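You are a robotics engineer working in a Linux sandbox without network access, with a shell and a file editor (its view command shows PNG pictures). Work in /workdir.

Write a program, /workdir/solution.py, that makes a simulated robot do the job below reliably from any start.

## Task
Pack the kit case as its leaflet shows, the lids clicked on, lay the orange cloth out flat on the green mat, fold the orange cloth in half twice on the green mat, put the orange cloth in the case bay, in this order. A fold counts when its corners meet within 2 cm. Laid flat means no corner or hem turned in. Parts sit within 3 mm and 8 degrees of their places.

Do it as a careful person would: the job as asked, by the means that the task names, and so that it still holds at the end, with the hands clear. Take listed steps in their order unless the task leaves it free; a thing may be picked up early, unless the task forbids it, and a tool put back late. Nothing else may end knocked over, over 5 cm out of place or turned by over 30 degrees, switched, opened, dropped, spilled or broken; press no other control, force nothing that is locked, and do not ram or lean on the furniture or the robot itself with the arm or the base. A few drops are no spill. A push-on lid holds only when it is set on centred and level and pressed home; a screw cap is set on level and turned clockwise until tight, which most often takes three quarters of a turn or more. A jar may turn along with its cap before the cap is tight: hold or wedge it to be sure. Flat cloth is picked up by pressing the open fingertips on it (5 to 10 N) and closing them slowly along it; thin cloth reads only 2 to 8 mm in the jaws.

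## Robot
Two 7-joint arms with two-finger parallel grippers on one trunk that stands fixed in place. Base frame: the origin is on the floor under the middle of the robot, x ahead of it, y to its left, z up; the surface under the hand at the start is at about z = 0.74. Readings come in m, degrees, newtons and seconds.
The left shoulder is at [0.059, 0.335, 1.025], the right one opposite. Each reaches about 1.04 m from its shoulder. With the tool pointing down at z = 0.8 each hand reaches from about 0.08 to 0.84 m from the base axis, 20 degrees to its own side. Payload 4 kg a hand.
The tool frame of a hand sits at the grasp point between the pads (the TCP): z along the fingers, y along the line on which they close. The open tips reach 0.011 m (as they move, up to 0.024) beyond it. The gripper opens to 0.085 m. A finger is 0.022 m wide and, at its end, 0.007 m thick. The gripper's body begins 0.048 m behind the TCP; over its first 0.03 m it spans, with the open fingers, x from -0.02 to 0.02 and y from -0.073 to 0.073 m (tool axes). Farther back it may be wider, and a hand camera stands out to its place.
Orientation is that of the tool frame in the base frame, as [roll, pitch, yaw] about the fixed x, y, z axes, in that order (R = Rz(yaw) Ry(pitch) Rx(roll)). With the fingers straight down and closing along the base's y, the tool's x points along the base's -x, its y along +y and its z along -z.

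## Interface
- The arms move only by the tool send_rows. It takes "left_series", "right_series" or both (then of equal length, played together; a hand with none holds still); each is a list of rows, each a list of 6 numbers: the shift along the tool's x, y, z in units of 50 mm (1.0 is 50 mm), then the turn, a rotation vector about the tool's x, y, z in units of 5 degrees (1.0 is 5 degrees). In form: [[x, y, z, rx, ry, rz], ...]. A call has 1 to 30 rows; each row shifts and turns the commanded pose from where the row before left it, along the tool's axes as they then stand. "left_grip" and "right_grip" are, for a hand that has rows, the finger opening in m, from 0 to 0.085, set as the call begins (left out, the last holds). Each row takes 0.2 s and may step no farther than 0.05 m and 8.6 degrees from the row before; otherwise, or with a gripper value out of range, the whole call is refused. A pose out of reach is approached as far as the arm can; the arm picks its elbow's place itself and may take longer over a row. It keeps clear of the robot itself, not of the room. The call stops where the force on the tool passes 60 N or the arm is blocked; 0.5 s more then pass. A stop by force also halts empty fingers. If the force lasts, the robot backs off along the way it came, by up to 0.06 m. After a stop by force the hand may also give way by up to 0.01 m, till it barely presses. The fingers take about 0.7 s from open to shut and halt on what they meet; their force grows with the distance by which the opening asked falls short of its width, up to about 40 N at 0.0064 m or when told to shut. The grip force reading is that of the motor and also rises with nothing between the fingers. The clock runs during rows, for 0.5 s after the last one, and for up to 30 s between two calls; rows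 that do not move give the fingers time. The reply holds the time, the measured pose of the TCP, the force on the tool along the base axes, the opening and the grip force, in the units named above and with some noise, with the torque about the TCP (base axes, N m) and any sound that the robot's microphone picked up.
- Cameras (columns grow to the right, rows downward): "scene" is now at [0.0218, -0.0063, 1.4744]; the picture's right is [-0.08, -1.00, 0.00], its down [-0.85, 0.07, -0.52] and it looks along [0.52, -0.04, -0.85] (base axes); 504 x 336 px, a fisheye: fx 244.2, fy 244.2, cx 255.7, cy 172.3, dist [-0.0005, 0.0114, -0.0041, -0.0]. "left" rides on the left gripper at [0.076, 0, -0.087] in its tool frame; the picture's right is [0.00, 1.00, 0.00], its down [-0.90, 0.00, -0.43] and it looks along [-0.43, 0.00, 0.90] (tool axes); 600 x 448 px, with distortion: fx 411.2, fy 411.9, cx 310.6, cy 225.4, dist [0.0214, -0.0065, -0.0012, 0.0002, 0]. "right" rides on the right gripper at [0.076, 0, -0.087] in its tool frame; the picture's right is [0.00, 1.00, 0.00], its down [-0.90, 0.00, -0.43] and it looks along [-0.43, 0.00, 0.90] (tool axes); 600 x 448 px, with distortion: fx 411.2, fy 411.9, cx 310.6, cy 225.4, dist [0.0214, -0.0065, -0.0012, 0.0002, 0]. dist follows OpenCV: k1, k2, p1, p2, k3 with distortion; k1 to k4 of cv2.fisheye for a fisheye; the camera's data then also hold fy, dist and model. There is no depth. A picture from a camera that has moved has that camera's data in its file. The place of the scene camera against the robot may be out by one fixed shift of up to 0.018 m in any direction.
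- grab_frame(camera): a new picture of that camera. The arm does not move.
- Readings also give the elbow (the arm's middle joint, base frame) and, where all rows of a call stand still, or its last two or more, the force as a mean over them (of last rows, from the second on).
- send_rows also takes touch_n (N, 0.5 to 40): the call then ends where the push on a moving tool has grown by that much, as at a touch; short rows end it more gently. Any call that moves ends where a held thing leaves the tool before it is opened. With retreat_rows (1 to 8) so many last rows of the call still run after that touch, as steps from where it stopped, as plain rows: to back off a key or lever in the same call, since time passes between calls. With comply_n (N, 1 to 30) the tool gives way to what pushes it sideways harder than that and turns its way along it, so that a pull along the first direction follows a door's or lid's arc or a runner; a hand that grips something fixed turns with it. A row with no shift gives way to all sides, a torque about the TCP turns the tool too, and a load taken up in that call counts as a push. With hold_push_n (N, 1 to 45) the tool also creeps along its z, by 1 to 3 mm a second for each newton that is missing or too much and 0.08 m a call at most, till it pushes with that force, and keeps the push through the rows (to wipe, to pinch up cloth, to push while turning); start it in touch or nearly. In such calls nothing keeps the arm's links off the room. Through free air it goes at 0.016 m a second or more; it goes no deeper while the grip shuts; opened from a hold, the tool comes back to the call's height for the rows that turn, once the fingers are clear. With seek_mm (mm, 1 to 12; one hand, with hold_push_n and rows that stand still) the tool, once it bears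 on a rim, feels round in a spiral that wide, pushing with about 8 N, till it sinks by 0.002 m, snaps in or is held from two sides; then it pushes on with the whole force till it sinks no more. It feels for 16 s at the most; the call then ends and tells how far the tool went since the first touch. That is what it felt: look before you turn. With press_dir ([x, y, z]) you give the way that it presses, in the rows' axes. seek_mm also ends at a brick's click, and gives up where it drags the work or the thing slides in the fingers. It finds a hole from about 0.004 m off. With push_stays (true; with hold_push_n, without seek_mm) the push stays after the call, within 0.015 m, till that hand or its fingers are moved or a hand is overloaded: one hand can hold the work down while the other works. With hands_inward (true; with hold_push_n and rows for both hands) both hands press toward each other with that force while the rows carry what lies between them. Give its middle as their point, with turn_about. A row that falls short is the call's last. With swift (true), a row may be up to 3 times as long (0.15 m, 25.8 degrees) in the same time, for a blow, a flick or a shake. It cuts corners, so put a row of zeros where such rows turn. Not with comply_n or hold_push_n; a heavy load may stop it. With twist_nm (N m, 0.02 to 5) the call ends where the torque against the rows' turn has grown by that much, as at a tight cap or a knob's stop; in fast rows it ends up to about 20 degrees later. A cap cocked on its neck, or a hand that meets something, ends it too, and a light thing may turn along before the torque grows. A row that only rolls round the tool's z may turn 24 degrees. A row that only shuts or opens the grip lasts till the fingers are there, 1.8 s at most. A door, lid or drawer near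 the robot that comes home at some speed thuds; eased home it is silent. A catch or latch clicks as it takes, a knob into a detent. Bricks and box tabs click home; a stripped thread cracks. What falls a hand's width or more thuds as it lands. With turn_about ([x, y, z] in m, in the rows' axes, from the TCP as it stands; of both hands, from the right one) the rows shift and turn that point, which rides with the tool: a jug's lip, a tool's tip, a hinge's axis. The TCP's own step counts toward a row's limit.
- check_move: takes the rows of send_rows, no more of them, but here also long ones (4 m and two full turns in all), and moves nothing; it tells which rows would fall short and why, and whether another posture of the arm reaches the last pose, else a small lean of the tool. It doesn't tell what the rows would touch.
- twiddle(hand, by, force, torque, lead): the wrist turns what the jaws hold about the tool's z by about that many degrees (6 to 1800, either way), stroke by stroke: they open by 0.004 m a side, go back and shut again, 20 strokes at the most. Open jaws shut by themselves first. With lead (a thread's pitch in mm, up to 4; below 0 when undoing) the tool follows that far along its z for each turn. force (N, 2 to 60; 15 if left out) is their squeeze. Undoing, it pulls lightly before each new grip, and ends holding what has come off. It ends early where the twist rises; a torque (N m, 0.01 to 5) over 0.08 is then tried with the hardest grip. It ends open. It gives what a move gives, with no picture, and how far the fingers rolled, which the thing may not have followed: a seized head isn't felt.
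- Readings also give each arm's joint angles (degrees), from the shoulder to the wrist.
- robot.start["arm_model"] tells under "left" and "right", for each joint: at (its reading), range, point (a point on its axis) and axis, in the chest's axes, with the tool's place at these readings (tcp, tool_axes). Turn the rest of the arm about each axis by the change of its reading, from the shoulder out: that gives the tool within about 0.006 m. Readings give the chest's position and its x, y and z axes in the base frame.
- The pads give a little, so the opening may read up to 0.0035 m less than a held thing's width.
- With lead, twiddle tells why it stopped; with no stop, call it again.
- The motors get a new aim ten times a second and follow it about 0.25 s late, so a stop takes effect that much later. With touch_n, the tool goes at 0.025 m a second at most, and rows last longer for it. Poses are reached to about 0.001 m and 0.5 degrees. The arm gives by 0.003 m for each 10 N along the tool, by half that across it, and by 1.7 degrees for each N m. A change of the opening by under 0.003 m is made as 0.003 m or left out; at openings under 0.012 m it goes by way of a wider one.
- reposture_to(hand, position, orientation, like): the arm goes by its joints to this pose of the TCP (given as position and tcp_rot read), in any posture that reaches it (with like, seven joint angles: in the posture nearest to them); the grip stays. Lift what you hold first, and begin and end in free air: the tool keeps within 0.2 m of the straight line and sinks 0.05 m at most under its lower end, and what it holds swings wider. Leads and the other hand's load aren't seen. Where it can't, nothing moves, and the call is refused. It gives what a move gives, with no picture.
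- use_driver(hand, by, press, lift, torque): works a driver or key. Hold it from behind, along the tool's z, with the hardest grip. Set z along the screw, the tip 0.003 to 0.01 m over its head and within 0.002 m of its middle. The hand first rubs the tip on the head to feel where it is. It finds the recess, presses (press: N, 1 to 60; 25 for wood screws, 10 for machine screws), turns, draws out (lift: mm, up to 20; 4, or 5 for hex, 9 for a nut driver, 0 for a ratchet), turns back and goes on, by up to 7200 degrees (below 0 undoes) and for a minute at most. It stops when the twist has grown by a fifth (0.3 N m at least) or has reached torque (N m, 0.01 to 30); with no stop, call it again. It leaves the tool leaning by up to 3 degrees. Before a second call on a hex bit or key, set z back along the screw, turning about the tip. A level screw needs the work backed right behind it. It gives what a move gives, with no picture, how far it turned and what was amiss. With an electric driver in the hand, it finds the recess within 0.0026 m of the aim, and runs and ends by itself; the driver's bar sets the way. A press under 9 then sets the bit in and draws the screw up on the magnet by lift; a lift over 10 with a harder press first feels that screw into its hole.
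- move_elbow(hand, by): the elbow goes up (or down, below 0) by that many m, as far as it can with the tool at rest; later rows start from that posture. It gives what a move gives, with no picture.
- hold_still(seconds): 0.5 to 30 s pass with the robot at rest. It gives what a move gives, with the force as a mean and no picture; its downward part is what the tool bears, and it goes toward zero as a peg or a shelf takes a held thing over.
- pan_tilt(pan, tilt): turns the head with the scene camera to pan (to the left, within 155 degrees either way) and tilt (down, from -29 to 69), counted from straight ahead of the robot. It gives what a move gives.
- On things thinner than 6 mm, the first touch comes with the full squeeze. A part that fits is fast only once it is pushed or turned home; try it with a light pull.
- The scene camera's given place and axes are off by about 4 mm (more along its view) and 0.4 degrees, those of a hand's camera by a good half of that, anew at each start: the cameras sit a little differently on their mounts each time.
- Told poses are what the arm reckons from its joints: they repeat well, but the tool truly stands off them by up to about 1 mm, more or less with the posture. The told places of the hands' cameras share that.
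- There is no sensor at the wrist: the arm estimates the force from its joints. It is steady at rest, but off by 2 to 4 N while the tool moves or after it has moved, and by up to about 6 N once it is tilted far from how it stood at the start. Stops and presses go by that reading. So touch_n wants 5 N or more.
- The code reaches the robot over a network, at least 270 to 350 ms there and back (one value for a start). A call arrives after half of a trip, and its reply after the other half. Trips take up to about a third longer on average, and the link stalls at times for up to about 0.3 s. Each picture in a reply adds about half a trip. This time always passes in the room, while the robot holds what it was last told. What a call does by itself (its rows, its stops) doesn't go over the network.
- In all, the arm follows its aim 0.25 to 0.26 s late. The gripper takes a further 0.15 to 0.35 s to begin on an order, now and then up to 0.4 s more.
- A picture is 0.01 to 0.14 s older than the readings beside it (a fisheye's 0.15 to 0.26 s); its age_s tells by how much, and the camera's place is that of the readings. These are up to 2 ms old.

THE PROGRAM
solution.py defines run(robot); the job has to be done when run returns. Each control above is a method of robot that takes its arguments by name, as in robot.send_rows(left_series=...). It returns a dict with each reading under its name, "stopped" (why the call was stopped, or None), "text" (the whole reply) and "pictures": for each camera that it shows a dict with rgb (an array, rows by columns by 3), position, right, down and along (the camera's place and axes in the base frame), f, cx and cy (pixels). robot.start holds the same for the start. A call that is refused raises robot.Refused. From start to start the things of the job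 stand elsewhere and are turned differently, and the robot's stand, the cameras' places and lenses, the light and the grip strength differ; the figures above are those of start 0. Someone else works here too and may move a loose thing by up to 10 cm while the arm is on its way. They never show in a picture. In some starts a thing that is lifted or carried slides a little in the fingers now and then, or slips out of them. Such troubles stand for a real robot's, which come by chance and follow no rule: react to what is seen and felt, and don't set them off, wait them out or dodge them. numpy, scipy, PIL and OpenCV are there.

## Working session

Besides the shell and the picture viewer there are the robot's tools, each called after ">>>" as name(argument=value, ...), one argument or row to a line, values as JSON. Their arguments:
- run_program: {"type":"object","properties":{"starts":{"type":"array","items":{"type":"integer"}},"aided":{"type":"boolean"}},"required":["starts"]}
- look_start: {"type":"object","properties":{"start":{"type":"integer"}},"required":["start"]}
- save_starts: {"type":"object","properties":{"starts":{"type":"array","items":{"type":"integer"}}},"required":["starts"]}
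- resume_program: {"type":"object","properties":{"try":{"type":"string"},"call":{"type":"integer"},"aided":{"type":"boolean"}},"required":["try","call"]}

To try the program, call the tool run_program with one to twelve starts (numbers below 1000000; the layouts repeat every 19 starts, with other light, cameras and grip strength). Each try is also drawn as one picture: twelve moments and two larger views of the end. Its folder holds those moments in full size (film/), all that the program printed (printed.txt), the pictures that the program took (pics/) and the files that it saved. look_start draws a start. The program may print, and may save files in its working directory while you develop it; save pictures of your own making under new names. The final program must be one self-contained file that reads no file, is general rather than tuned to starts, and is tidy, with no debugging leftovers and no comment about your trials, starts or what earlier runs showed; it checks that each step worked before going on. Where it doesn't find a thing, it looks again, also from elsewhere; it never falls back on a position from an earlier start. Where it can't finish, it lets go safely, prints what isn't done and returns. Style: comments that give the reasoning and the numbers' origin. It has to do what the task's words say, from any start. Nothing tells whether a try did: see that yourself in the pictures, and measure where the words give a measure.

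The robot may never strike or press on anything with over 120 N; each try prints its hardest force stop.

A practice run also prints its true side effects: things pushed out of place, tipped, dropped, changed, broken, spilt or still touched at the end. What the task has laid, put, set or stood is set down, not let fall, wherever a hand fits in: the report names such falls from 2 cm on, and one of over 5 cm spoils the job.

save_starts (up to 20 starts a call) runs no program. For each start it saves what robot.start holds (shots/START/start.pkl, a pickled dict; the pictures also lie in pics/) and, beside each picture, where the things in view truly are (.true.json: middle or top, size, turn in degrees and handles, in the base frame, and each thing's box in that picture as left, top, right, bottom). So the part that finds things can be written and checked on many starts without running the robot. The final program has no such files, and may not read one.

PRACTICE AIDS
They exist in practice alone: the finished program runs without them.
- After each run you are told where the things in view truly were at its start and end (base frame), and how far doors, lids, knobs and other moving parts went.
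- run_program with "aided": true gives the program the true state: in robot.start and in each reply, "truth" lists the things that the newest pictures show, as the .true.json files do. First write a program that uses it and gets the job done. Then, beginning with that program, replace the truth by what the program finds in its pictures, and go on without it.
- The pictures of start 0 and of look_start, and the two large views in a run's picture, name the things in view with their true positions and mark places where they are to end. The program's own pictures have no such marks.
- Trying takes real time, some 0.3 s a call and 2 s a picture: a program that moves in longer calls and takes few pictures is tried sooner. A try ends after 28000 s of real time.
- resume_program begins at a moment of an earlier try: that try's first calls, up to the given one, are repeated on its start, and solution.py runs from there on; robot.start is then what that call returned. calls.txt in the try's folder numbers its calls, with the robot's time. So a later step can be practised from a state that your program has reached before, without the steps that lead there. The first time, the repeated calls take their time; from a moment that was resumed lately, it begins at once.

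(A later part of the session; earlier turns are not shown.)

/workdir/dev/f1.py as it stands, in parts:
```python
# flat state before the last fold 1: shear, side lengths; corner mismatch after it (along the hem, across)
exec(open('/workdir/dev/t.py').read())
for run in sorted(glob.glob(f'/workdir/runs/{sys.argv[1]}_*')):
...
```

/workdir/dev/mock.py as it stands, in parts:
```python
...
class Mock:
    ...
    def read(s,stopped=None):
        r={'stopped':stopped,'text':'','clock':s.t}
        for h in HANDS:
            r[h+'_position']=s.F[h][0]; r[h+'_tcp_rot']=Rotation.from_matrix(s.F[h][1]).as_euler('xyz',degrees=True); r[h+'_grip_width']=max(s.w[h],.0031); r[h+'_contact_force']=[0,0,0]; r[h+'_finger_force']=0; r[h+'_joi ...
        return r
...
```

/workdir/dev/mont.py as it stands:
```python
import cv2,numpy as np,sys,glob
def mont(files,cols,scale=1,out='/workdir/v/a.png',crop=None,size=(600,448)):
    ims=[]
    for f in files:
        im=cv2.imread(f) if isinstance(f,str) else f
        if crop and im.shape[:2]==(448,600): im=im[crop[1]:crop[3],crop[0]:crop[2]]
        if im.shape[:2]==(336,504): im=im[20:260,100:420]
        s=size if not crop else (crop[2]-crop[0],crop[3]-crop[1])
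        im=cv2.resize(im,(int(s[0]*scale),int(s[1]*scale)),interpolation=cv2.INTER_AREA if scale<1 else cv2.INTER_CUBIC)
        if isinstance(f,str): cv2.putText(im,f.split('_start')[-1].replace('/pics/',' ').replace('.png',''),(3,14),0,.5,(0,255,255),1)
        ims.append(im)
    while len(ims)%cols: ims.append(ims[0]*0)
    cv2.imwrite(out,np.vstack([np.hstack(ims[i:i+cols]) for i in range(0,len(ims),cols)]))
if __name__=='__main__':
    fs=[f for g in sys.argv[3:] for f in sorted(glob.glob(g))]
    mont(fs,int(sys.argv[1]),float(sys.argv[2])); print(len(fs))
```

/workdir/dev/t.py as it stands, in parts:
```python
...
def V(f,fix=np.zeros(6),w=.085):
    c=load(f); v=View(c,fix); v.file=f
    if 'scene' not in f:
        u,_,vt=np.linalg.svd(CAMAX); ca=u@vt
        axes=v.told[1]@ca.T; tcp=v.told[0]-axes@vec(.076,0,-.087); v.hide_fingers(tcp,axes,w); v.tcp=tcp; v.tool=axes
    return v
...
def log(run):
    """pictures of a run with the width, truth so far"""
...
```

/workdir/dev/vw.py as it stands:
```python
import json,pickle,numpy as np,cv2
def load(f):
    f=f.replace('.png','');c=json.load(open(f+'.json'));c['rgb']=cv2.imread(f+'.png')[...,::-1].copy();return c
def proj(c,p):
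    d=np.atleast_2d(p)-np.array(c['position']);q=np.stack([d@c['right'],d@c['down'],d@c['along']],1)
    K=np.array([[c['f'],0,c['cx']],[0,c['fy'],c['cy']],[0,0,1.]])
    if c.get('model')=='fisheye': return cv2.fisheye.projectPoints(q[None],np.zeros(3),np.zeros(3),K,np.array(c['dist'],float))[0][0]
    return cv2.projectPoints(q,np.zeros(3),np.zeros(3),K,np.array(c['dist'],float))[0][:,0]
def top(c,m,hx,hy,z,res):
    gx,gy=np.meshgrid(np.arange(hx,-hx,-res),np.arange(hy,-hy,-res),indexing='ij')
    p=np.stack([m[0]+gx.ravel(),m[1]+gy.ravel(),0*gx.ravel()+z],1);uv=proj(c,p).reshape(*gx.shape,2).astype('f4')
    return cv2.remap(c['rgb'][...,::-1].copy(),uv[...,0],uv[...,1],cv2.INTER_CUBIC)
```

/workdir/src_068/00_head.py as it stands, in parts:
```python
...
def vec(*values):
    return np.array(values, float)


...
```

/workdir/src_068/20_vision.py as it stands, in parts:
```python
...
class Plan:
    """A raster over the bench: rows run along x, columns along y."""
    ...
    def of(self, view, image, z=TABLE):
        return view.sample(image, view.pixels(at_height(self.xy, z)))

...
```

```bash
cd /workdir; for d in runs/069_start*; do echo "== $d"; grep -h "NOTE [0-9]\|GRIP\|SHEET\|CUSP\|BAY\|TROUBLE\|STEP\|END" $d/log.txt | awk '/SHEET 0.[45]/{f=1} f||/TROUBLE|STEP/' | grep -v "creased\|pinned\| half " | cut -c1-120 | sed 's/  */ /g'; done
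```

```text
== runs/069_start114
SHEET 0.512 [ 0.4196 -0.1838] 88.7 [0.2582 0.1783] 0.0031
SHEET 0.509 [ 0.5053 -0.2159] 0.7 [0.2583 0.1774] 0.0037
CUSP -2.0 [0.0148, 0.0132]
TROUBLE the pinch did not take the cloth rightly
SHEET 0.5 [ 0.5074 -0.2167] -0.1 [0.2547 0.1765] 0.0032
CUSP 5.4 [0.016, 0.0155]
GRIP [0.0048, 0.0041]
NOTE 314 pinched at 513 -131 741 -114 -1 1 | -113 2 0 | 113 -2 0 | 96 1 4 top 44 spread 227
NOTE 320 laid at 422 -186 742 68 102 -0 | 0 2 0 | -0 -2 -0 | 82 110 -0 top 30 spread 139
NOTE 327 clear at 422 -189 742 65 102 -0 | 0 2 0 | 0 -2 -0 | 78 111 -0 top 20 spread 137
SHEET 0.316 [ 0.5345 -0.1718] -88.1 [0.1851 0.1642] 0.0384
STEP redo
GRIP [0.0041]
GRIP [0.0032]
SHEET 0.332 [ 0.5955 -0.2335] 27.0 [0.233 0.1466] 0.0523
GRIP [0.0088]
GRIP [0.0076]
GRIP [0.0024]
SHEET 0.396 [ 0.6224 -0.2456] 47.5 [0.2808 0.1498] 0.0752
GRIP [0.0056]
END real time up
== runs/069_start119
SHEET 0.507 [ 0.5753 -0.0845] 89.4 [0.2566 0.1773] 0.003
SHEET 0.502 [ 0.6546 -0.1111] 0.9 [0.2556 0.1767] 0.0037
CUSP 10.3 [0.014, 0.0135]
GRIP [0.0057, 0.0031]
NOTE 281 pinched at 656 -26 741 -110 -2 2 | -108 -2 0 | 108 2 0 | 104 -2 7 top 37 spread 219
NOTE 286 laid at 504 19 742 0 0 2 | -0 0 0 | 0 0 -0 | 16 2 -0 top 25 spread 17
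NOTE 293 clear at 508 20 742 0 -0 2 | -0 -0 0 | 0 0 -0 | 18 2 -0 top 19 spread 18
SHEET 0.253 [ 0.5706 -0.0677] 89.7 [0.178 0.1283] 0.0048
GRIP [0.0044, 0.0036]
NOTE 314 ploughed at 500 25 742 7 3 4 | -1 0 0 | 1 0 -0 | 18 1 -0 top 25 spread 19
NOTE 316 hang at 605 18 786 -7 9 18 | -1 0 1 | 1 0 -1 | 9 -7 5 top 177 spread 26
NOTE 323 bay at 702 342 748 12 6 3 | -0 0 1 | 0 -0 -1 | 10 -0 -1 top 26 spread 14
BAY [0.1759 0.1328] 0.0056 [-0.0139 -0.017 ]
== runs/069_start120
SHEET 0.505 [ 0.4233 -0.2353] 89.7 [0.2564 0.1772] 0.0021
SHEET 0.504 [ 0.5046 -0.2632] 2.0 [0.257 0.1764] 0.0036
CUSP 9.6 [0.0123, 0.0137]
GRIP [0.0044, 0.0055]
NOTE 330 pinched at 504 -176 741 -110 -4 2 | -110 -2 0 | 110 2 0 | 108 2 2 top 40 spread 219
NOTE 336 laid at 488 -131 742 -2 -1 2 | -2 -1 0 | 2 1 -0 | 10 0 -2 top 27 spread 12
NOTE 343 clear at 487 -132 742 -1 0 2 | -3 -1 0 | 3 1 -0 | 12 1 -2 top 18 spread 15
SHEET 0.259 [ 0.5502 -0.2181] -89.5 [0.1789 0.1301] 0.0037
GRIP [0.0047, 0.0047]
NOTE 364 ploughed at 486 -124 742 -2 0 2 | -2 -1 0 | 2 1 -0 | 12 0 -2 top 26 spread 15
NOTE 366 hang at 585 -124 794 -7 4 7 | -2 -0 1 | 2 0 -1 | 5 -10 -6 top 176 spread 23
NOTE 373 bay at 562 200 748 -0 1 2 | -0 0 1 | 0 0 -1 | -2 -9 -1 top 22 spread 11
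BAY [0.174 0.1255] 0.0035 [-0.0119 -0.014 ]
== runs/069_start121
SHEET 0.507 [ 0.4737 -0.1333] 89.3 [0.2579 0.1768] 0.0025
SHEET 0.508 [ 0.5549 -0.1633] 0.5 [0.2572 0.1776] 0.0032
CUSP 6.2 [0.014, 0.0144]
GRIP [0.0027, 0.004]
NOTE 292 pinched at 555 -78 741 -111 0 1 | -112 -2 0 | 112 2 0 | 93 6 0 top 40 spread 224
NOTE 298 laid at 420 -150 744 70 115 -4 | 0 2 4 | 0 -2 -4 | 88 127 -0 top 27 spread 156
NOTE 305 clear at 424 -158 744 64 118 -4 | 0 2 4 | 0 -2 -4 | 81 132 -0 top 21 spread 157
SHEET 0.325 [ 0.5362 -0.1239] -88.4 [0.1932 0.1632] 0.0382
STEP redo
GRIP [0.0044]
GRIP [0.0027]
SHEET 0.333 [ 0.6623 -0.1779] 41.7 [0.2005 0.1621] 0.0358
GRIP [0.0027]
GRIP [0.0032]
SHEET 0.74 [ 0.642 -0.1259] 84.0 [0.3475 0.2005] 0.047
SHEET 0.72 [ 0.5445 -0.1623] -0.8 [0.339 0.1997] 0.0391
SHEET 0.831 [ 0.5539 -0.1622] -1.6 [0.3522 0.2091] 0.0307
SHEET 0.829 [ 0.557 -0.1692] 89.2 [0.3518 0.2087] 0.0272
SHEET 0.996 [ 0.6051 -0.1653] 89.9 [0.3532 0.2539] 0.0037
SHEET 0.998 [ 0.5539 -0.1637] 1.2 [0.3539 0.254 ] 0.0071
GRIP [0.0076, 0.0036]
SHEET 0.468 [ 0.4739 -0.1314] 88.8 [0.2544 0.1656] 0.0098
END real time up
== runs/069_start122
SHEET 0.545 [ 0.7512 -0.1312] 87.4 [0.2723 0.1798] 0.043
SHEET 0.573 [ 0.6628 -0.1146] 0.8 [0.2922 0.1827] 0.0387
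SHEET 0.61 [ 0.65 -0.1072] -0.4 [0.2928 0.1914] 0.0397
SHEET 0.611 [ 0.6574 -0.1199] -88.8 [0.2953 0.1915] 0.0397
SHEET 0.797 [ 0.7045 -0.1128] 89.9 [0.2859 0.2532] 0.0258
SHEET 0.8 [ 0.6515 -0.1189] 0.5 [0.2877 0.2531] 0.0252
SHEET 1.0 [ 0.6544 -0.1137] -2.0 [0.3516 0.256 ] 0.0065
GRIP [0.0083, 0.0077]
SHEET 0.509 [ 0.5737 -0.0876] -88.1 [0.2577 0.1778] 0.0031
SHEET 0.509 [ 0.6545 -0.1158] 0.3 [0.2576 0.1776] 0.0027
CUSP 5.7 [0.0145, 0.0121]
GRIP [0.0053, 0.0036]
NOTE 311 pinched at 656 -31 742 -108 4 2 | -110 0 0 | 110 0 -0 | 110 0 2 top 40 spread 221
NOTE 316 laid at 504 19 744 -2 2 2 | -2 0 0 | 2 0 -0 | 3 0 -2 top 25 spread 7
NOTE 324 clear at 507 20 744 -3 1 2 | -2 0 1 | 2 0 -1 | 5 1 -3 top 15 spread 9
SHEET 0.256 [ 0.5678 -0.0645] -88.0 [0.1794 0.1282] 0.0044
GRIP [0.0041, 0.0032]
NOTE 345 ploughed at 492 20 744 6 0 2 | -2 -1 2 | 2 1 -2 | 6 2 -4 top 41 spread 11
NOTE 347 hang at 588 19 786 -4 2 18 | -6 -1 1 | 6 1 -1 | 22 -1 -3 top 176 spread 34
NOTE 354 bay at 696 336 752 20 6 3 | -0 -0 3 | 0 0 -3 | 2 -0 -5 top 25 spread 21
BAY [0.1714 0.125 ] 0.0047 [-0.0108 -0.0231]
== runs/069_start123
TROUBLE the blue pot is not in the jaws
TROUBLE the right hand did not get its corner
SHEET 0.51 [ 0.4213 -0.1896] 89.8 [0.257 0.1783] 0.0028
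SHEET 0.506 [ 0.5069 -0.2167] 1.0 [0.2574 0.1764] 0.0028
CUSP 1.1 [0.0144, 0.0125]
TROUBLE the pinch did not take the cloth rightly
SHEET 0.496 [ 0.5096 -0.219 ] -0.4 [0.2515 0.1773] 0.0037
CUSP 3.0 [0.0149, 0.0156]
TROUBLE the pinch did not take the cloth rightly
SHEET 0.501 [ 0.5154 -0.2201] -2.4 [0.2539 0.1779] 0.0053
CUSP 3.5 [0.0168, 0.0881]
TROUBLE the pinch did not take the cloth rightly
SHEET 0.498 [ 0.524 -0.2214] -1.7 [0.2525 0.1776] 0.0042
CUSP 7.2 [0.0137, 0.0144]
GRIP [0.0043, 0.0041]
NOTE 432 pinched at 529 -135 742 -105 5 5 | -107 4 0 | 107 -4 0 | 94 -3 1 top 41 spread 214
NOTE 438 laid at 477 -91 743 10 9 6 | -1 0 2 | 1 0 -2 | 18 10 -2 top 26 spread 22
NOTE 445 clear at 473 -92 743 13 12 7 | 0 0 2 | 0 -0 -2 | 17 10 -2 top 19 spread 20
SHEET 0.275 [ 0.5477 -0.1679] -87.6 [0.1809 0.138 ] 0.0094
STEP redo
== runs/069_start126
SHEET 0.593 [ 0.614 -0.1175] -9.4 [0.2715 0.2062] 0.0492
SHEET 0.603 [ 0.5525 -0.1206] -89.5 [0.2746 0.2066] 0.0469
SHEET 0.638 [ 0.6325 -0.1264] -89.2 [0.2812 0.2051] 0.0185
SHEET 0.636 [ 0.5533 -0.1141] 1.1 [0.2795 0.2058] 0.0184
SHEET 0.815 [ 0.5526 -0.1132] -0.7 [0.3542 0.207 ] 0.0052
SHEET 0.813 [ 0.5553 -0.1144] -89.0 [0.3523 0.2074] 0.008
SHEET 1.007 [ 0.6054 -0.1092] -89.2 [0.3542 0.2559] 0.0039
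SHEET 1.006 [ 0.5547 -0.1149] -1.0 [0.3543 0.2555] 0.0049
GRIP [0.0024, 0.0024]
SHEET 0.506 [ 0.4732 -0.0851] -89.7 [0.2571 0.177 ] 0.0034
SHEET 0.503 [ 0.5557 -0.1125] 0.7 [0.256 0.1765] 0.0023
CUSP 9.8 [0.0136, 0.014]
GRIP [0.0048, 0.0032]
NOTE 320 pinched at 556 -26 741 -108 -4 2 | -109 -0 0 | 109 0 0 | 107 -0 3 top 40 spread 218
NOTE 326 laid at 486 20 742 0 -2 2 | -0 0 1 | 0 -0 -1 | 18 0 -1 top 25 spread 18
NOTE 333 clear at 490 21 742 0 -1 2 | -0 1 0 | 0 -1 -0 | 20 1 -0 top 20 spread 20
SHEET 0.254 [ 0.554 -0.0662] 89.5 [0.1779 0.1287] 0.0037
GRIP [0.0044, 0.0036]
NOTE 354 ploughed at 480 26 742 8 4 2 | -0 1 1 | 0 -1 -1 | 20 0 -1 top 25 spread 20
NOTE 356 hang at 582 17 786 -2 8 18 | -4 2 2 | 4 -2 -2 | 14 0 16 top 178 spread 23
NOTE 363 bay at 598 340 749 16 8 0 | -0 2 2 | 0 -2 -2 | 16 0 -2 top 25 spread 18
BAY [0.1746 0.1305] 0.0083 [-0.0118 -0.0199]
== runs/069_start128
TROUBLE the red lid is not in the jaws
SHEET 0.581 [ 0.6749 -0.1333] -11.6 [0.2538 0.2078] 0.0234
SHEET 0.578 [ 0.6047 -0.115 ] -89.7 [0.2531 0.2074] 0.0208
SHEET 0.582 [ 0.6799 -0.1159] 89.1 [0.2535 0.2062] 0.0144
SHEET 0.584 [ 0.6022 -0.1148] 0.9 [0.2525 0.2069] 0.0184
SHEET 0.823 [ 0.604 -0.1111] -0.5 [0.357 0.2073] 0.004
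SHEET 0.824 [ 0.6033 -0.1153] -89.2 [0.3554 0.2082] 0.008
SHEET 1.003 [ 0.6559 -0.1147] 89.7 [0.3542 0.2549] 0.0037
SHEET 1.005 [ 0.6029 -0.1154] 1.3 [0.3545 0.2553] 0.0064
GRIP [0.003, 0.0022]
SHEET 0.514 [ 0.5225 -0.086 ] 89.9 [0.2592 0.1782] 0.0032
SHEET 0.507 [ 0.6036 -0.1146] 1.2 [0.2576 0.1766] 0.0053
CUSP -0.6 [0.0137, 0.0137]
TROUBLE the pinch did not take the cloth rightly
SHEET 0.501 [ 0.6063 -0.114 ] 0.2 [0.2552 0.1768] 0.0049
CUSP 7.1 [0.0126, 0.0137]
GRIP [0.0033, 0.0056]
NOTE 356 pinched at 612 -30 741 -116 0 1 | -108 0 0 | 108 -0 0 | 104 -0 2 top 40 spread 224
NOTE 361 laid at 411 -120 754 78 138 -8 | 1 22 2 | -1 -22 -2 | 86 140 -8 top 25 spread 185
NOTE 368 clear at 414 -124 755 74 138 -8 | 1 22 3 | -1 -22 -3 | 82 142 -9 top 24 spread 185
SHEET 0.349 [ 0.52 -0.0767] 89.9 [0.1927 0.1873] 0.0586
STEP redo
== runs/069_start129
TROUBLE the blue pot is not in the jaws
SHEET 0.508 [ 0.423 -0.0853] 89.8 [0.2573 0.1774] 0.002
SHEET 0.504 [ 0.5063 -0.1138] 0.9 [0.2573 0.1761] 0.0035
CUSP 8.9 [0.014, 0.014]
GRIP [0.0045, 0.0039]
NOTE 313 pinched at 509 -26 743 -110 -3 3 | -108 -1 2 | 108 1 -2 | 102 -1 0 top 41 spread 218
NOTE 319 laid at 488 21 745 -0 -3 4 | -2 -2 3 | 2 2 -3 | 10 0 -4 top 27 spread 14
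NOTE 326 clear at 492 22 745 -4 -4 5 | -2 -2 4 | 2 2 -4 | 14 2 -4 top 18 spread 20
SHEET 0.262 [ 0.5541 -0.0657] 89.9 [0.1802 0.1312] 0.0037
GRIP [0.0067, 0.0067]
NOTE 347 ploughed at 484 25 745 -2 -3 5 | -2 -2 4 | 2 2 -4 | 14 2 -4 top 25 spread 19
NOTE 349 hang at 583 20 784 -2 1 8 | -5 -2 2 | 5 2 -2 | 6 -3 -0 top 173 spread 12
NOTE 356 bay at 550 331 753 2 0 3 | 0 -2 4 | -0 2 -4 | -0 1 -6 top 21 spread 10
BAY [0.1732 0.1251] 0.0037 [-0.0152 -0.0241]
== runs/069_start130
SHEET 0.509 [ 0.4241 -0.1856] -89.0 [0.2602 0.1762] 0.004
SHEET 0.508 [ 0.5056 -0.215 ] 1.1 [0.2593 0.1763] 0.0042
CUSP 5.5 [0.0144, 0.014]
GRIP [0.0032, 0.0036]
NOTE 289 pinched at 497 -128 742 -101 -4 1 | -112 -6 -1 | 112 6 1 | 116 4 2 top 39 spread 228
NOTE 295 laid at 480 -82 741 12 5 7 | -18 -9 0 | 18 9 0 | 10 4 0 top 25 spread 39
NOTE 302 clear at 479 -88 741 10 6 6 | -17 -10 0 | 17 10 0 | 10 4 0 top 19 spread 39
SHEET 0.272 [ 0.544 -0.1668] -86.0 [0.179 0.1385] 0.013
STEP redo
GRIP [0.0029]
GRIP [0.0088]
SHEET 0.345 [ 0.5956 -0.1653] -29.1 [0.1977 0.1739] 0.0469
GRIP [0.0081]
GRIP [0.0044]
SHEET 0.217 [ 0.6642 -0.2048] -78.1 [0.2227 0.0929] 0.0272
GRIP [0.0048]
GRIP [0.0072]
SHEET 0.208 [ 0.6568 -0.228 ] -59.3 [0.1934 0.1015] 0.0223
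END real time up
== runs/069_start131
SHEET 0.505 [ 0.4232 -0.1853] 89.6 [0.2578 0.1766] 0.0193
STEP redo
GRIP [0.0021]
GRIP [0.0052]
TROUBLE the cloth is not in the jaws
SHEET 0.437 [ 0.5965 -0.2148] 83.5 [0.2481 0.1639] 0.0243
GRIP [0.0021]
GRIP [0.0023]
SHEET 0.914 [ 0.525 -0.1911] -9.1 [0.3268 0.2542] 0.0303
SHEET 0.907 [ 0.5031 -0.2153] 89.0 [0.323 0.2541] 0.028
SHEET 0.933 [ 0.5563 -0.2159] -88.6 [0.3265 0.2549] 0.0259
SHEET 0.929 [ 0.5082 -0.2165] -1.7 [0.3244 0.2559] 0.0195
SHEET 1.009 [ 0.5061 -0.2188] 0.8 [0.3555 0.2557] 0.0052
GRIP [0.0036, 0.0029]
SHEET 0.485 [ 0.424 -0.1826] 87.3 [0.2596 0.1714] 0.0397
STEP redo
== runs/069_start132
SHEET 0.523 [ 0.6901 -0.22 ] 21.5 [0.2602 0.187 ] 0.0435
GRIP [0.0027]
GRIP [0.0025]
SHEET 0.707 [ 0.6672 -0.184 ] 11.9 [0.2665 0.245 ] 0.0374
SHEET 0.727 [ 0.6057 -0.1636] 86.6 [0.2659 0.2512] 0.0303
SHEET 0.744 [ 0.6541 -0.1592] 89.4 [0.2722 0.2506] 0.0261
SHEET 0.738 [ 0.6038 -0.1656] -1.2 [0.2703 0.2509] 0.0286
SHEET 1.008 [ 0.6037 -0.1665] 1.8 [0.3553 0.256 ] 0.0109
GRIP [0.0025, 0.0025]
SHEET 0.51 [ 0.5236 -0.1334] 89.6 [0.2573 0.1783] 0.0028
SHEET 0.51 [ 0.6045 -0.1647] 0.9 [0.2581 0.1774] 0.0037
CUSP 2.4 [0.0127, 0.0132]
TROUBLE the pinch did not take the cloth rightly
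SHEET 0.505 [ 0.6094 -0.1651] -2.2 [0.2563 0.1768] 0.0065
CUSP 10.7 [0.0135, 0.0127]
GRIP [0.004, 0.0053]
NOTE 323 pinched at 616 -78 741 -108 2 2 | -106 6 0 | 106 -6 0 | 90 6 10 top 39 spread 214
NOTE 328 laid at 488 -32 744 4 -2 3 | 0 -0 1 | 0 0 -1 | 12 6 -3 top 27 spread 14
NOTE 335 clear at 488 -31 744 4 -2 3 | -0 0 1 | 0 0 -1 | 12 5 -3 top 21 spread 14
SHEET 0.258 [ 0.5506 -0.1163] -88.9 [0.1799 0.1295] 0.0048
GRIP [0.006, 0.0045]
NOTE 356 ploughed at 484 -32 743 6 -2 3 | -2 -0 1 | 2 0 -1 | 14 4 -2 top 30 spread 17
NOTE 358 hang at 585 -32 784 -3 -2 12 | -6 0 0 | 6 -0 -0 | 14 4 6 top 176 spread 21
NOTE 365 bay at 660 284 751 4 -2 2 | 0 -2 1 | 0 2 -1 | 5 4 -4 top 28 spread 9
BAY [0.1726 0.1255] 0.0045 [-0.0159 -0.022 ]
```

```bash
cd /workdir; cat dev/t.py; cat > dev/cz.py <<'E'
# dev/cz.py RUN starts tags : the left pictures at CUSP / NOTE tags
exec(open('/workdir/dev/t.py').read())
import re
ims=[]; tags=sys.argv[3].split(',')
for s in sys.argv[2].split(','):
    d='/workdir/runs/%s_start%s/'%(sys.argv[1],s); L=open(d+'log.txt').read().split('\n'); last=None
    for l in L:
        m=re.match(r'(\d+) pic (\w+) (\w+)',l)
        if m: last=m.group(3)
        t='CUSP' if l.startswith('CUSP') else l.split()[2] if re.match(r'NOTE \d',l) else None
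        if t in tags:
            im=cv2.imread(d+'pics/'+last+'.png')[::-1,::-1]; x0,y0,x1,y1=eval(sys.argv[5]); im=im[y0:y1,x0:x1]
            im=np.clip(im*(235/np.percentile(im,99)),0,255).astype(np.uint8); k=float(sys.argv[6])
            im=cv2.resize(im,None,fx=k,fy=k,interpolation=cv2.INTER_CUBIC); cv2.putText(im,s+' '+(l[:9] if t=='CUSP' else t),(3,14),0,.5,(0,255,255),1); ims.append(im)
mont(ims,int(sys.argv[4]),1,size=ims[0].shape[1::-1])
E
python dev/cz.py 069 114,121,128,130,123,119,120,122,126,129,132 CUSP,pinched 6 190,90,390,220 1.6
```

```text
import glob,json,pickle,sys,os
_src=''.join(open(f).read() for f in sorted(glob.glob('/workdir/src/*.py')))
exec(compile(_src,'src','exec'))
sys.path.insert(0,'/workdir/dev')
from vw import load
from mont import mont
np.set_printoptions(precision=4,suppress=True,linewidth=200)
CAMAX=np.array([[0,1,0],[-.9023,0,-.4311],[-.4311,0,.9023]]).T
def say(*a): print(*a)
def V(f,fix=np.zeros(6),w=.085):
    c=load(f); v=View(c,fix); v.file=f
    if 'scene' not in f:
        u,_,vt=np.linalg.svd(CAMAX); ca=u@vt
        axes=v.told[1]@ca.T; tcp=v.told[0]-axes@vec(.076,0,-.087); v.hide_fingers(tcp,axes,w); v.tcp=tcp; v.tool=axes
    return v
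def pics(run,cam=''): return sorted(glob.glob(f'/workdir/runs/{run}/pics/*{cam}.png'))
def bgr(v): return v.rgb[...,::-1].copy()

import re
def log(run):
    """pictures of a run with the width, truth so far"""
    out=[];w={'l':.085,'r':.085};T={};pose_={}
    for l in open(f'/workdir/runs/{run}/log.txt'):
        t=l.split()
        if len(t)>12 and t[1] in'lr' and 'w' in t: w[t[1]]=float(t[t.index('w')+1]); pose_[t[1]]=vec(*map(float,t[2:8]))
        elif t and t[0]=='TRUTH':
            m=re.match(r'TRUTH (.*) (\[.*\]) tilt (\S+)',l)
            if m: T[m[1]]=vec(*eval(m[2]),float(m[3]))
        elif len(t)>3 and t[1]=='pic': out.append(dict(n=int(t[0]),cam=t[2],file=f'/workdir/runs/{run}/pics/{t[3].rstrip(".")}',w=w.get(t[2][0],0),T=dict(T),pose=pose_.get(t[2][0])))
    return out
def runfix(run,cam='left'): return calibrate([V(e['file']) for e in log(run) if e['cam']==cam][:4])
PARTS=[(c,k) for k in('pot','lid') for c in LEAFLET_ORDER]+[('dark','pusher')]
TN=lambda p:{'pot':'%s parts pot','lid':'%s pot lid','pusher':'%s pusher'}[p[1]]%p[0]
def layout(s):
    T={}
    for f in glob.glob(f'/workdir/shots/{s%19}/**/*.true.json',recursive=True):
        d=json.load(open(f)); d=d if isinstance(d,list) else d.get('things',d)
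        for t in d: T[t['name']]=vec(*t.get('centre',t.get('top',[0,0,0])),0)
    return T
_n=[0]
```

View /workdir/v/a.png

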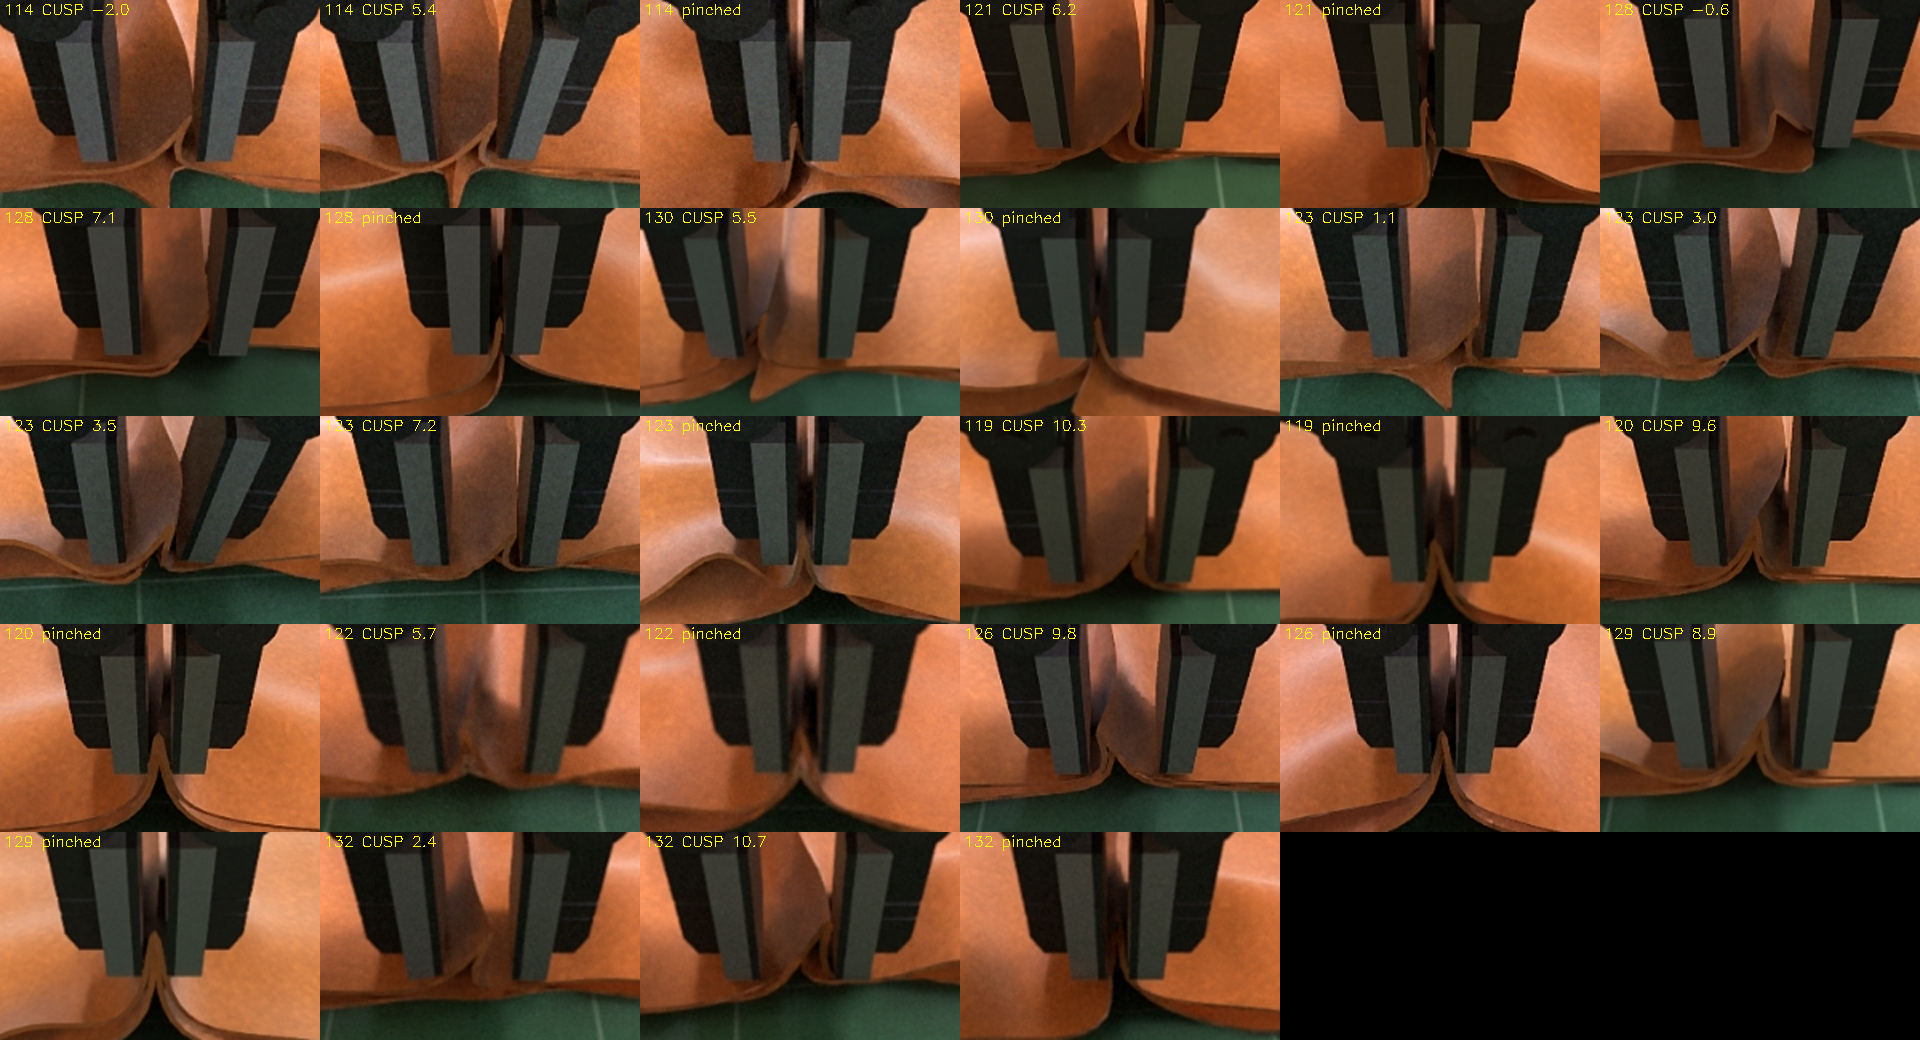

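```bash
cd /workdir; cat > dev/hz.py <<'E'
exec(open('/workdir/dev/t.py').read())
for s in sys.argv[2].split(','):
    L=open('/workdir/runs/%s_start%s/log.txt'%(sys.argv[1],s)).read().split('\n'); C=None
    for i,l in enumerate(L):
        m=re.match(r'\d+ pic right \w+ (\[\[.*\]\])',l)
        if m: C=vec(*eval(m[1]))
        if l.startswith('CUSP'):
            j=i
            rows=[x for x in L[i-16:i] if re.match(r'\d+ [lr] ',x) and 'hold_push' in x]
            pl=[x.split() for x in rows if x.split()[1]=='l']; pr=[x.split() for x in rows if x.split()[1]=='r']
            o=np.argsort(C[:,0]); near,far=C[o[:2]],C[o[2:]]; near=near[np.argsort(-near[:,2])]; far=far[np.argsort(-far[:,2])]
            p=vec(*map(float,pl[0][2:8]))
            hem=[np.interp(p[0],[near[k,0],far[k,0]],[near[k,1],far[k,1]]) for k in(0,1)]
            print(s,l[:10],'hemTop-tip %.1f hemBot-tip %.1f'%((hem[0]-p[1])*1e3,(hem[1]-p[1])*1e3),'dz',((near[0,2]-near[1,2])*1e3).round(),((far[0,2]-far[1,2])*1e3).round(),'near',((near[0]-near[1])[:2]*1e3).round(),'far',((far[0]-far[1])[:2]*1e3).round(),'L',[' '.join(x[2:8]+x[9:12]) for x in (pl[0],pl[-1])])
E
python dev/hz.py 069 114,121,128,130,123,119,120,122,126,129,132; python dev/hz.py 068 87; sed -n '/SHEET 0.508 \[ 0.5549/,/NOTE 298/p' runs/069_start121/log.txt | cut -c1-170
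```

```text
114 CUSP -2.0  hemTop-tip 12.1 hemBot-tip 16.1 dz 0.0 4.0 near [-2. -4.] far [-3. -4.] L ['0.5064 -0.1426 0.7416 270 0 -15 -0.4 3.5 11.0', '0.5054 -0.1453 0.7442 270 0 -15 -2.2 0.9 12.7']
114 CUSP 5.4 [ hemTop-tip 14.1 hemBot-tip 15.6 dz 1.0 4.0 near [-1. -2.] far [-6. -1.] L ['0.5086 -0.1451 0.7414 269 -1 -15 -1.5 2.4 14.7', '0.5101 -0.1495 0.7442 269 0 -16 -1.9 0.8 21.3']
121 CUSP 6.2 [ hemTop-tip 11.8 hemBot-tip 13.3 dz 1.0 2.0 near [-3. -1.] far [-5. -2.] L ['0.5565 -0.0893 0.7417 270 -0 -15 -1.7 3.7 9.7', '0.5560 -0.0920 0.7443 270 0 -15 -2.1 0.3 11.8']
128 CUSP -0.6  hemTop-tip 11.2 hemBot-tip 11.7 dz 2.0 2.0 near [-4.  0.] far [-4. -1.] L ['0.6062 -0.0407 0.7419 270 0 -15 -0.9 1.7 10.7', '0.6089 -0.0427 0.7447 270 1 -15 1.2 0.3 12.5']
128 CUSP 7.1 [ hemTop-tip 15.6 hemBot-tip 16.1 dz 0.0 2.0 near [-9. -1.] far [-4.  0.] L ['0.6120 -0.0421 0.7411 269 0 -15 -0.3 3.1 14.5', '0.6166 -0.0453 0.7441 268 1 -16 2.6 0.8 20.5']
130 CUSP 5.5 [ hemTop-tip 13.8 hemBot-tip 15.4 dz 2.0 4.0 near [8. 1.] far [ 5. -4.] L ['0.5072 -0.1428 0.7426 270 0 -15 -1.8 4.4 11.1', '0.5070 -0.1448 0.7453 270 0 -16 -1.8 2.8 12.4']
123 CUSP 1.1 [ hemTop-tip 14.7 hemBot-tip 15.2 dz 5.0 1.0 near [-2. -1.] far [-1.  0.] L ['0.5081 -0.1447 0.7417 271 0 -15 -0.8 1.4 11.7', '0.5065 -0.1474 0.7442 271 -0 -15 -3.3 -0.2 12.6']
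123 CUSP 3.0 [ hemTop-tip 14.4 hemBot-tip 13.4 dz 5.0 2.0 near [2. 2.] far [-2.  0.] L ['0.5113 -0.1464 0.7414 270 -0 -15 -2.3 1.4 14.8', '0.5141 -0.1497 0.7449 270 1 -16 -0.6 -1.6 20.1']
123 CUSP 3.5 [ hemTop-tip 16.4 hemBot-tip 14.5 dz 4.0 1.0 near [1. 2.] far [-4.  2.] L ['0.5228 -0.1496 0.7404 267 0 -15 -1.9 1.2 17.9', '0.5287 -0.1531 0.7436 267 1 -16 2.2 0.5 28.9']
123 CUSP 7.2 [ hemTop-tip 16.3 hemBot-tip 14.3 dz 4.0 1.0 near [3. 2.] far [-5.  2.] L ['0.5301 -0.1499 0.7419 268 -0 -16 -0.4 1.5 19.6', '0.5336 -0.1554 0.7448 268 1 -16 -1.3 1.5 27.9']
119 CUSP 10.3  hemTop-tip 9.5 hemBot-tip 12.0 dz 1.0 7.0 near [-1. -1.] far [-4. -4.] L ['0.6560 -0.0365 0.7413 270 0 -15 -0.8 1.6 8.5', '0.6555 -0.0390 0.7438 270 0 -15 -3.5 -0.2 12.1']
120 CUSP 9.6 [ hemTop-tip 14.6 hemBot-tip 15.1 dz 1.0 2.0 near [ 0. -1.] far [-2.  0.] L ['0.5042 -0.1911 0.7423 271 0 -15 -2.5 1.2 10.4', '0.5032 -0.1946 0.7452 271 0 -16 -1.8 -1.5 12.3']
122 CUSP 5.7 [ hemTop-tip 13.9 hemBot-tip 12.9 dz 2.0 1.0 near [0. 4.] far [ 0. -2.] L ['0.6569 -0.0424 0.7423 270 -0 -15 -0.5 0.7 10.8', '0.6565 -0.0456 0.7448 270 -0 -15 -1.7 -2.0 13.1']
126 CUSP 9.8 [ hemTop-tip 11.7 hemBot-tip 13.7 dz 2.0 2.0 near [ 1. -3.] far [-2. -1.] L ['0.5569 -0.0392 0.7431 270 0 -15 -2.1 2.2 11.0', '0.5575 -0.0413 0.7456 270 1 -16 -0.4 0.1 13.1']
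129 CUSP 8.9 [ hemTop-tip 12.5 hemBot-tip 13.9 dz 1.0 2.0 near [-3. -1.] far [-3. -2.] L ['0.5079 -0.0404 0.7421 270 0 -15 -2.1 2.6 11.7', '0.5073 -0.0426 0.7449 270 -0 -15 -3.4 1.4 13.4']
132 CUSP 2.4 [ hemTop-tip 13.5 hemBot-tip 13.6 dz 2.0 9.0 near [8. 0.] far [3. 0.] L ['0.6061 -0.0920 0.7421 270 -0 -15 -3.1 2.6 10.6', '0.6071 -0.0946 0.7449 270 0 -15 -1.4 -0.3 13.3']
132 CUSP 10.7  hemTop-tip 18.0 hemBot-tip 15.0 dz 2.0 10.0 near [ 2. -3.] far [-11.   9.] L ['0.6187 -0.0952 0.7420 266 -0 -15 -1.3 2.6 15.5', '0.6223 -0.0990 0.7448 266 1 -16 0.2 0.6 20.3']
87 CUSP 6.9 [ hemTop-tip 11.5 hemBot-tip 13.0 dz 2.0 2.0 near [1. 0.] far [-3. -3.] L ['0.6595 -0.0390 0.7419 269 -0 -15 0.4 1.4 11.4', '0.6594 -0.0420 0.7445 269 0 -16 -1.2 0.5 11.2']
SHEET 0.508 [ 0.5549 -0.1633] 0.5 [0.2572 0.1776] 0.0032
280 l 0.5557 -0.0507 0.8884 270 0 -15 F 0.2 1.4 0.2 w 0.0464 0.0 q 31 43 0 69 -15 60 -114 t 572.6 1550  
280 r 0.5555 -0.2721 0.8894 -270 0 4 F 1.2 1.7 0.9 w 0.0464 0.1 q 29 36 42 89 -30 65 -69 t 572.6 1550  
281 l 0.5548 -0.0871 0.8001 270 -0 -15 F 0.7 1.0 -0.8 w 0.0464 0.1 q 33 51 0 70 -16 51 -113 t 574.9 1554  
281 r 0.5544 -0.2364 0.8007 -270 -0 4 F 0.4 2.4 0.0 w 0.0464 0.1 q 30 44 37 94 -36 54 -68 t 574.9 1554  
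282 l 0.5540 -0.0864 0.7597 270 0 -15 F 0.0 1.8 1.3 w 0.0464 0.1 q 33 54 0 72 -17 46 -112 t 576.2 1556  
282 r 0.5550 -0.2367 0.7598 -270 -0 4 F -0.1 2.1 1.3 w 0.0464 0.0 q 29 47 35 95 -39 49 -65 t 576.2 1556  
283 l 0.5553 -0.0873 0.7423 270 -0 -15 F 1.7 1.5 2.5 w 0.0464 0.4 q 33 56 0 72 -17 44 -111 t 578.2 1561 {'touch_n': 5} ["stopped in row 6 (left hand): the force on the to
284 r 0.5547 -0.2363 0.7400 -270 0 4 F -0.2 1.9 1.8 w 0.0464 0.4 q 28 49 33 96 -41 47 -64 t 580.2 1571 {'touch_n': 5} ["stopped in row 6 (right hand): the force on the to
285 l 0.5565 -0.0893 0.7417 270 -0 -15 F -1.7 3.7 9.7 w 0.0472 2.7 q 33 56 0 71 -17 44 -111 t 581.6 1580 {'hold_push_n': 12} 
285 r 0.5555 -0.2360 0.7395 -270 0 4 F -2.2 1.5 13.1 w 0.0476 2.5 q 28 49 33 95 -41 47 -64 t 581.6 1580 {'hold_push_n': 12} 
286 l 0.5560 -0.0920 0.7443 270 0 -15 F -2.1 0.3 11.8 w 0.014 1.7 q 33 56 0 71 -17 44 -112 t 584.0 1600 {'hold_push_n': 12} 
286 r 0.5572 -0.2356 0.7423 -270 0 4 F 0.7 3.0 11.7 w 0.0144 1.3 q 28 49 33 95 -41 47 -65 t 584.0 1600 {'hold_push_n': 12} 
287 pic left 331_left [[0.443, -0.079, 0.742], [0.666, -0.078, 0.743], [0.676, -0.078, 0.741], [0.448, -0.079, 0.741]] 0.46 0.767
CUSP 6.2 [0.014, 0.0144]
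288 l 0.5549 -0.0888 0.7465 270 0 -15 F -0.6 -0.3 -0.1 w 0.0136 0.1 q 34 55 0 72 -17 44 -112 t 586.2 1618  ['stopped in row 4 (right hand): the held thing left the tool; 
288 r 0.5546 -0.2363 0.7459 -270 -0 4 F -0.9 1.5 -0.6 w 0.0136 0.1 q 28 49 34 95 -40 48 -65 t 586.2 1618  
289 l 0.5563 -0.0897 0.7484 270 1 -15 F 1.5 1.1 1.3 w 0.0027 23.5 q 34 55 0 72 -17 44 -112 t 588.4 1639  
289 r 0.5546 -0.2363 0.7459 -270 -0 4 F -0.8 2.1 -1.0 w 0.004 24.3 q 28 49 34 95 -40 48 -65 t 588.4 1639  
290 l 0.5563 -0.0897 0.7484 270 1 -15 F 1.6 1.2 1.3 w 0.0027 23.3 q 34 55 0 72 -17 44 -112 t 589.6 1649  
290 r 0.5546 -0.2363 0.7459 -270 -0 4 F -0.9 2.1 -1.0 w 0.004 23.6 q 28 49 34 95 -40 48 -65 t 589.6 1649  
GRIP [0.0027, 0.004]
291 l 0.5548 -0.0891 0.7611 270 0 -15 F -0.7 0.5 0.6 w 0.0024 24.1 q 34 54 0 72 -17 46 -112 t 590.8 1662  
291 r 0.5543 -0.2360 0.7613 -270 -0 4 F 0.3 1.9 0.1 w 0.004 24.0 q 29 47 35 95 -39 49 -66 t 590.8 1662  
292 pic left 336_left [[0.444, -0.078, 0.742], [0.648, -0.072, 0.741], [0.667, -0.077, 0.741], [0.443, -0.08, 0.741]] 0.45 0.78
NOTE 292 pinched   at 555 -78 741 -111   0   1 | -112  -2   0 | 112   2   0 |  93   6   0 top 40 spread 224
293 l 0.5547 -0.0862 0.8966 270 0 -15 F 1.4 0.5 -0.9 w 0.0024 23.6 q 35 45 2 64 -16 63 -116 t 593.1 1698  
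293 r 0.5545 -0.2365 0.8968 -270 -0 4 F 0.5 1.2 -1.2 w 0.004 23.3 q 32 36 41 87 -29 67 -75 t 593.1 1698  
294 l 0.2804 -0.0397 0.8827 270 -18 -15 F 0.7 -1.3 0.6 w 0.0024 23.6 q 37 27 -5 104 -25 54 -116 t 595.9 1736  
294 r 0.2801 -0.1910 0.8810 -270 -17 4 F -0.1 2.5 -0.9 w 0.004 23.7 q 52 20 41 120 -22 63 -86 t 595.9 1736  
295 l 0.3196 -0.0390 0.7485 270 -18 -15 F -1.3 -0.3 0.3 w 0.0024 23.9 q 33 45 -6 103 -28 40 -105 t 598.3 1768  
295 r 0.3195 -0.1902 0.7481 -270 -18 4 F -0.8 1.2 -1.4 w 0.004 23.3 q 40 41 32 120 -39 49 -69 t 598.3 1768  
296 l 0.5870 -0.0405 0.7496 270 -18 -15 F -1.0 -0.2 2.1 w 0.0024 24.1 q 24 70 0 40 -21 80 -108 t 603.1 1842  
296 r 0.5867 -0.1910 0.7488 -270 -18 4 F 0.0 2.3 -0.9 w 0.004 24.1 q 24 64 33 59 -35 83 -81 t 603.1 1842  
297 l 0.6004 -0.0408 0.7495 270 -18 -15 F -1.5 -0.1 3.1 w 0.0024 23.9 q 23 73 0 34 -21 84 -109 t 604.3 1862  
297 r 0.6003 -0.1914 0.7485 -270 -18 4 F 0.6 2.3 -0.7 w 0.004 24.1 q 22 66 33 55 -35 85 -83 t 604.3 1862  
298 pic left 343_left [[0.49, -0.035, 0.741], [0.508, -0.023, 0.744], [0.42, -0.152, 0.741], [0.42, -0.148, 0.748]] 0.31 0.767
NOTE 298 laid      at 420 -150 744  70 115  -4 |   0   2   4 |   0  -2  -4 |  88 127  -0 top 27 spread 156
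```

```bash
cd /workdir; cat > dev/sh.py <<'E'
# dev/sh.py RUN start:index,... : overhead pictures at the SHEET lines (plan view)
exec(open('/workdir/dev/t.py').read())
ims=[]
for item in sys.argv[2].split(','):
    s,ks=item.split(':',1); d='/workdir/runs/%s_start%s/'%(sys.argv[1],s); E=[]
    for l in open(d+'log.txt'):
        m=re.match(r'(\d+) pic (\w+) (\w+)',l)
        if m: last=m.group(3)
        if l.startswith('SHEET'): E.append((last,l))
    for last,l in eval('E[%s]'%ks):
        v=V(d+'pics/'+last); xy=vec(*map(float,re.search(r'\[(.*?)\]',l)[1].split()))
        im=Plan(xy-.2,xy+.2,.00125).of(v,v.rgb)[::-1,::-1,::-1]; im=np.ascontiguousarray(np.clip(im*(235/np.percentile(im,99)),0,255).astype(np.uint8))
        cv2.putText(im,s+' '+l.split()[1]+' '+l.split()[-1],(3,14),0,.5,(0,255,255),1); ims.append(im)
mont(ims,int(sys.argv[3]),1,size=ims[0].shape[1::-1])
E
python dev/sh.py 069 131::,121:-2: 6; grep -n "SHEET\|GRIP" runs/069_start131/log.txt | head -12; for s in 114 121 128 130 123; do grep -B2 "SHEET 0.50" runs/069_start$s/log.txt | grep "^[0-9]* [lr]" | cut -c1-140 | sed -n 1,3p; done
```

```text
231:SHEET 0.26 [ 0.6602 -0.2625] 8.0 [0.1969 0.1243] 0.0272
243:GRIP [0.0023]
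258:GRIP [0.0031]
282:SHEET 0.81 [ 0.5606 -0.1703] -20.3 [0.3222 0.2381] 0.0507
305:SHEET 0.835 [ 0.5129 -0.2276] -83.7 [0.3113 0.2514] 0.0436
332:SHEET 0.896 [ 0.5518 -0.2179] 87.9 [0.3226 0.2546] 0.0333
353:SHEET 0.924 [ 0.4944 -0.2174] 1.2 [0.3387 0.2536] 0.0375
378:SHEET 1.004 [ 0.5064 -0.2217] -0.5 [0.3538 0.2557] 0.0057
400:GRIP [0.0029, 0.0029]
424:SHEET 0.505 [ 0.4232 -0.1853] 89.6 [0.2578 0.1766] 0.0193
436:GRIP [0.0021]
450:GRIP [0.0052]
280 r 0.5121 -0.2146 1.0606 -180 25 -0 F 1.5 -1.6 -0.1 w 0.0853 0.1 q 63 3 46 102 6 51 -20 t 587.2 1687  
267 r 0.4436 -0.0450 1.0599 -180 25 0 F 0.7 1.5 1.6 w 0.0853 0.1 q 57 9 9 95 19 59 -56 t 544.1 1467  
278 r 0.5637 -0.1646 1.0610 -180 25 0 F 0.2 1.8 0.8 w 0.0853 0.0 q 46 13 28 91 2 53 -21 t 567.2 1544  
325 r 0.6126 -0.1152 1.0611 -180 25 0 F 0.0 0.4 -0.9 w 0.0847 0.1 q 44 22 25 79 0 57 -22 t 668.4 2007  
340 r 0.6128 -0.1152 1.0600 -180 25 0 F -1.3 -0.4 -0.9 w 0.0851 0.1 q 44 22 26 79 0 57 -22 t 698.9 2111  
262 r 0.3926 -0.0954 1.0604 -180 25 0 F 0.6 -0.7 0.0 w 0.0852 0.1 q 16 0 -34 104 22 59 -59 t 536.0 1553  
273 r 0.5130 -0.2153 1.0604 -180 25 -0 F 0.4 -0.9 -0.8 w 0.0852 0.0 q 17 4 -2 101 11 51 -25 t 559.9 1625  
362 r 0.5131 -0.2173 1.0598 -180 25 -0 F 0.1 1.2 -0.9 w 0.0852 0.0 q 54 3 37 102 6 51 -20 t 760.5 2145  
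392 r 0.5137 -0.2169 1.0602 -180 25 0 F -0.1 0.3 -0.2 w 0.0852 0.2 q 56 3 39 102 5 51 -19 t 824.7 2352  
```

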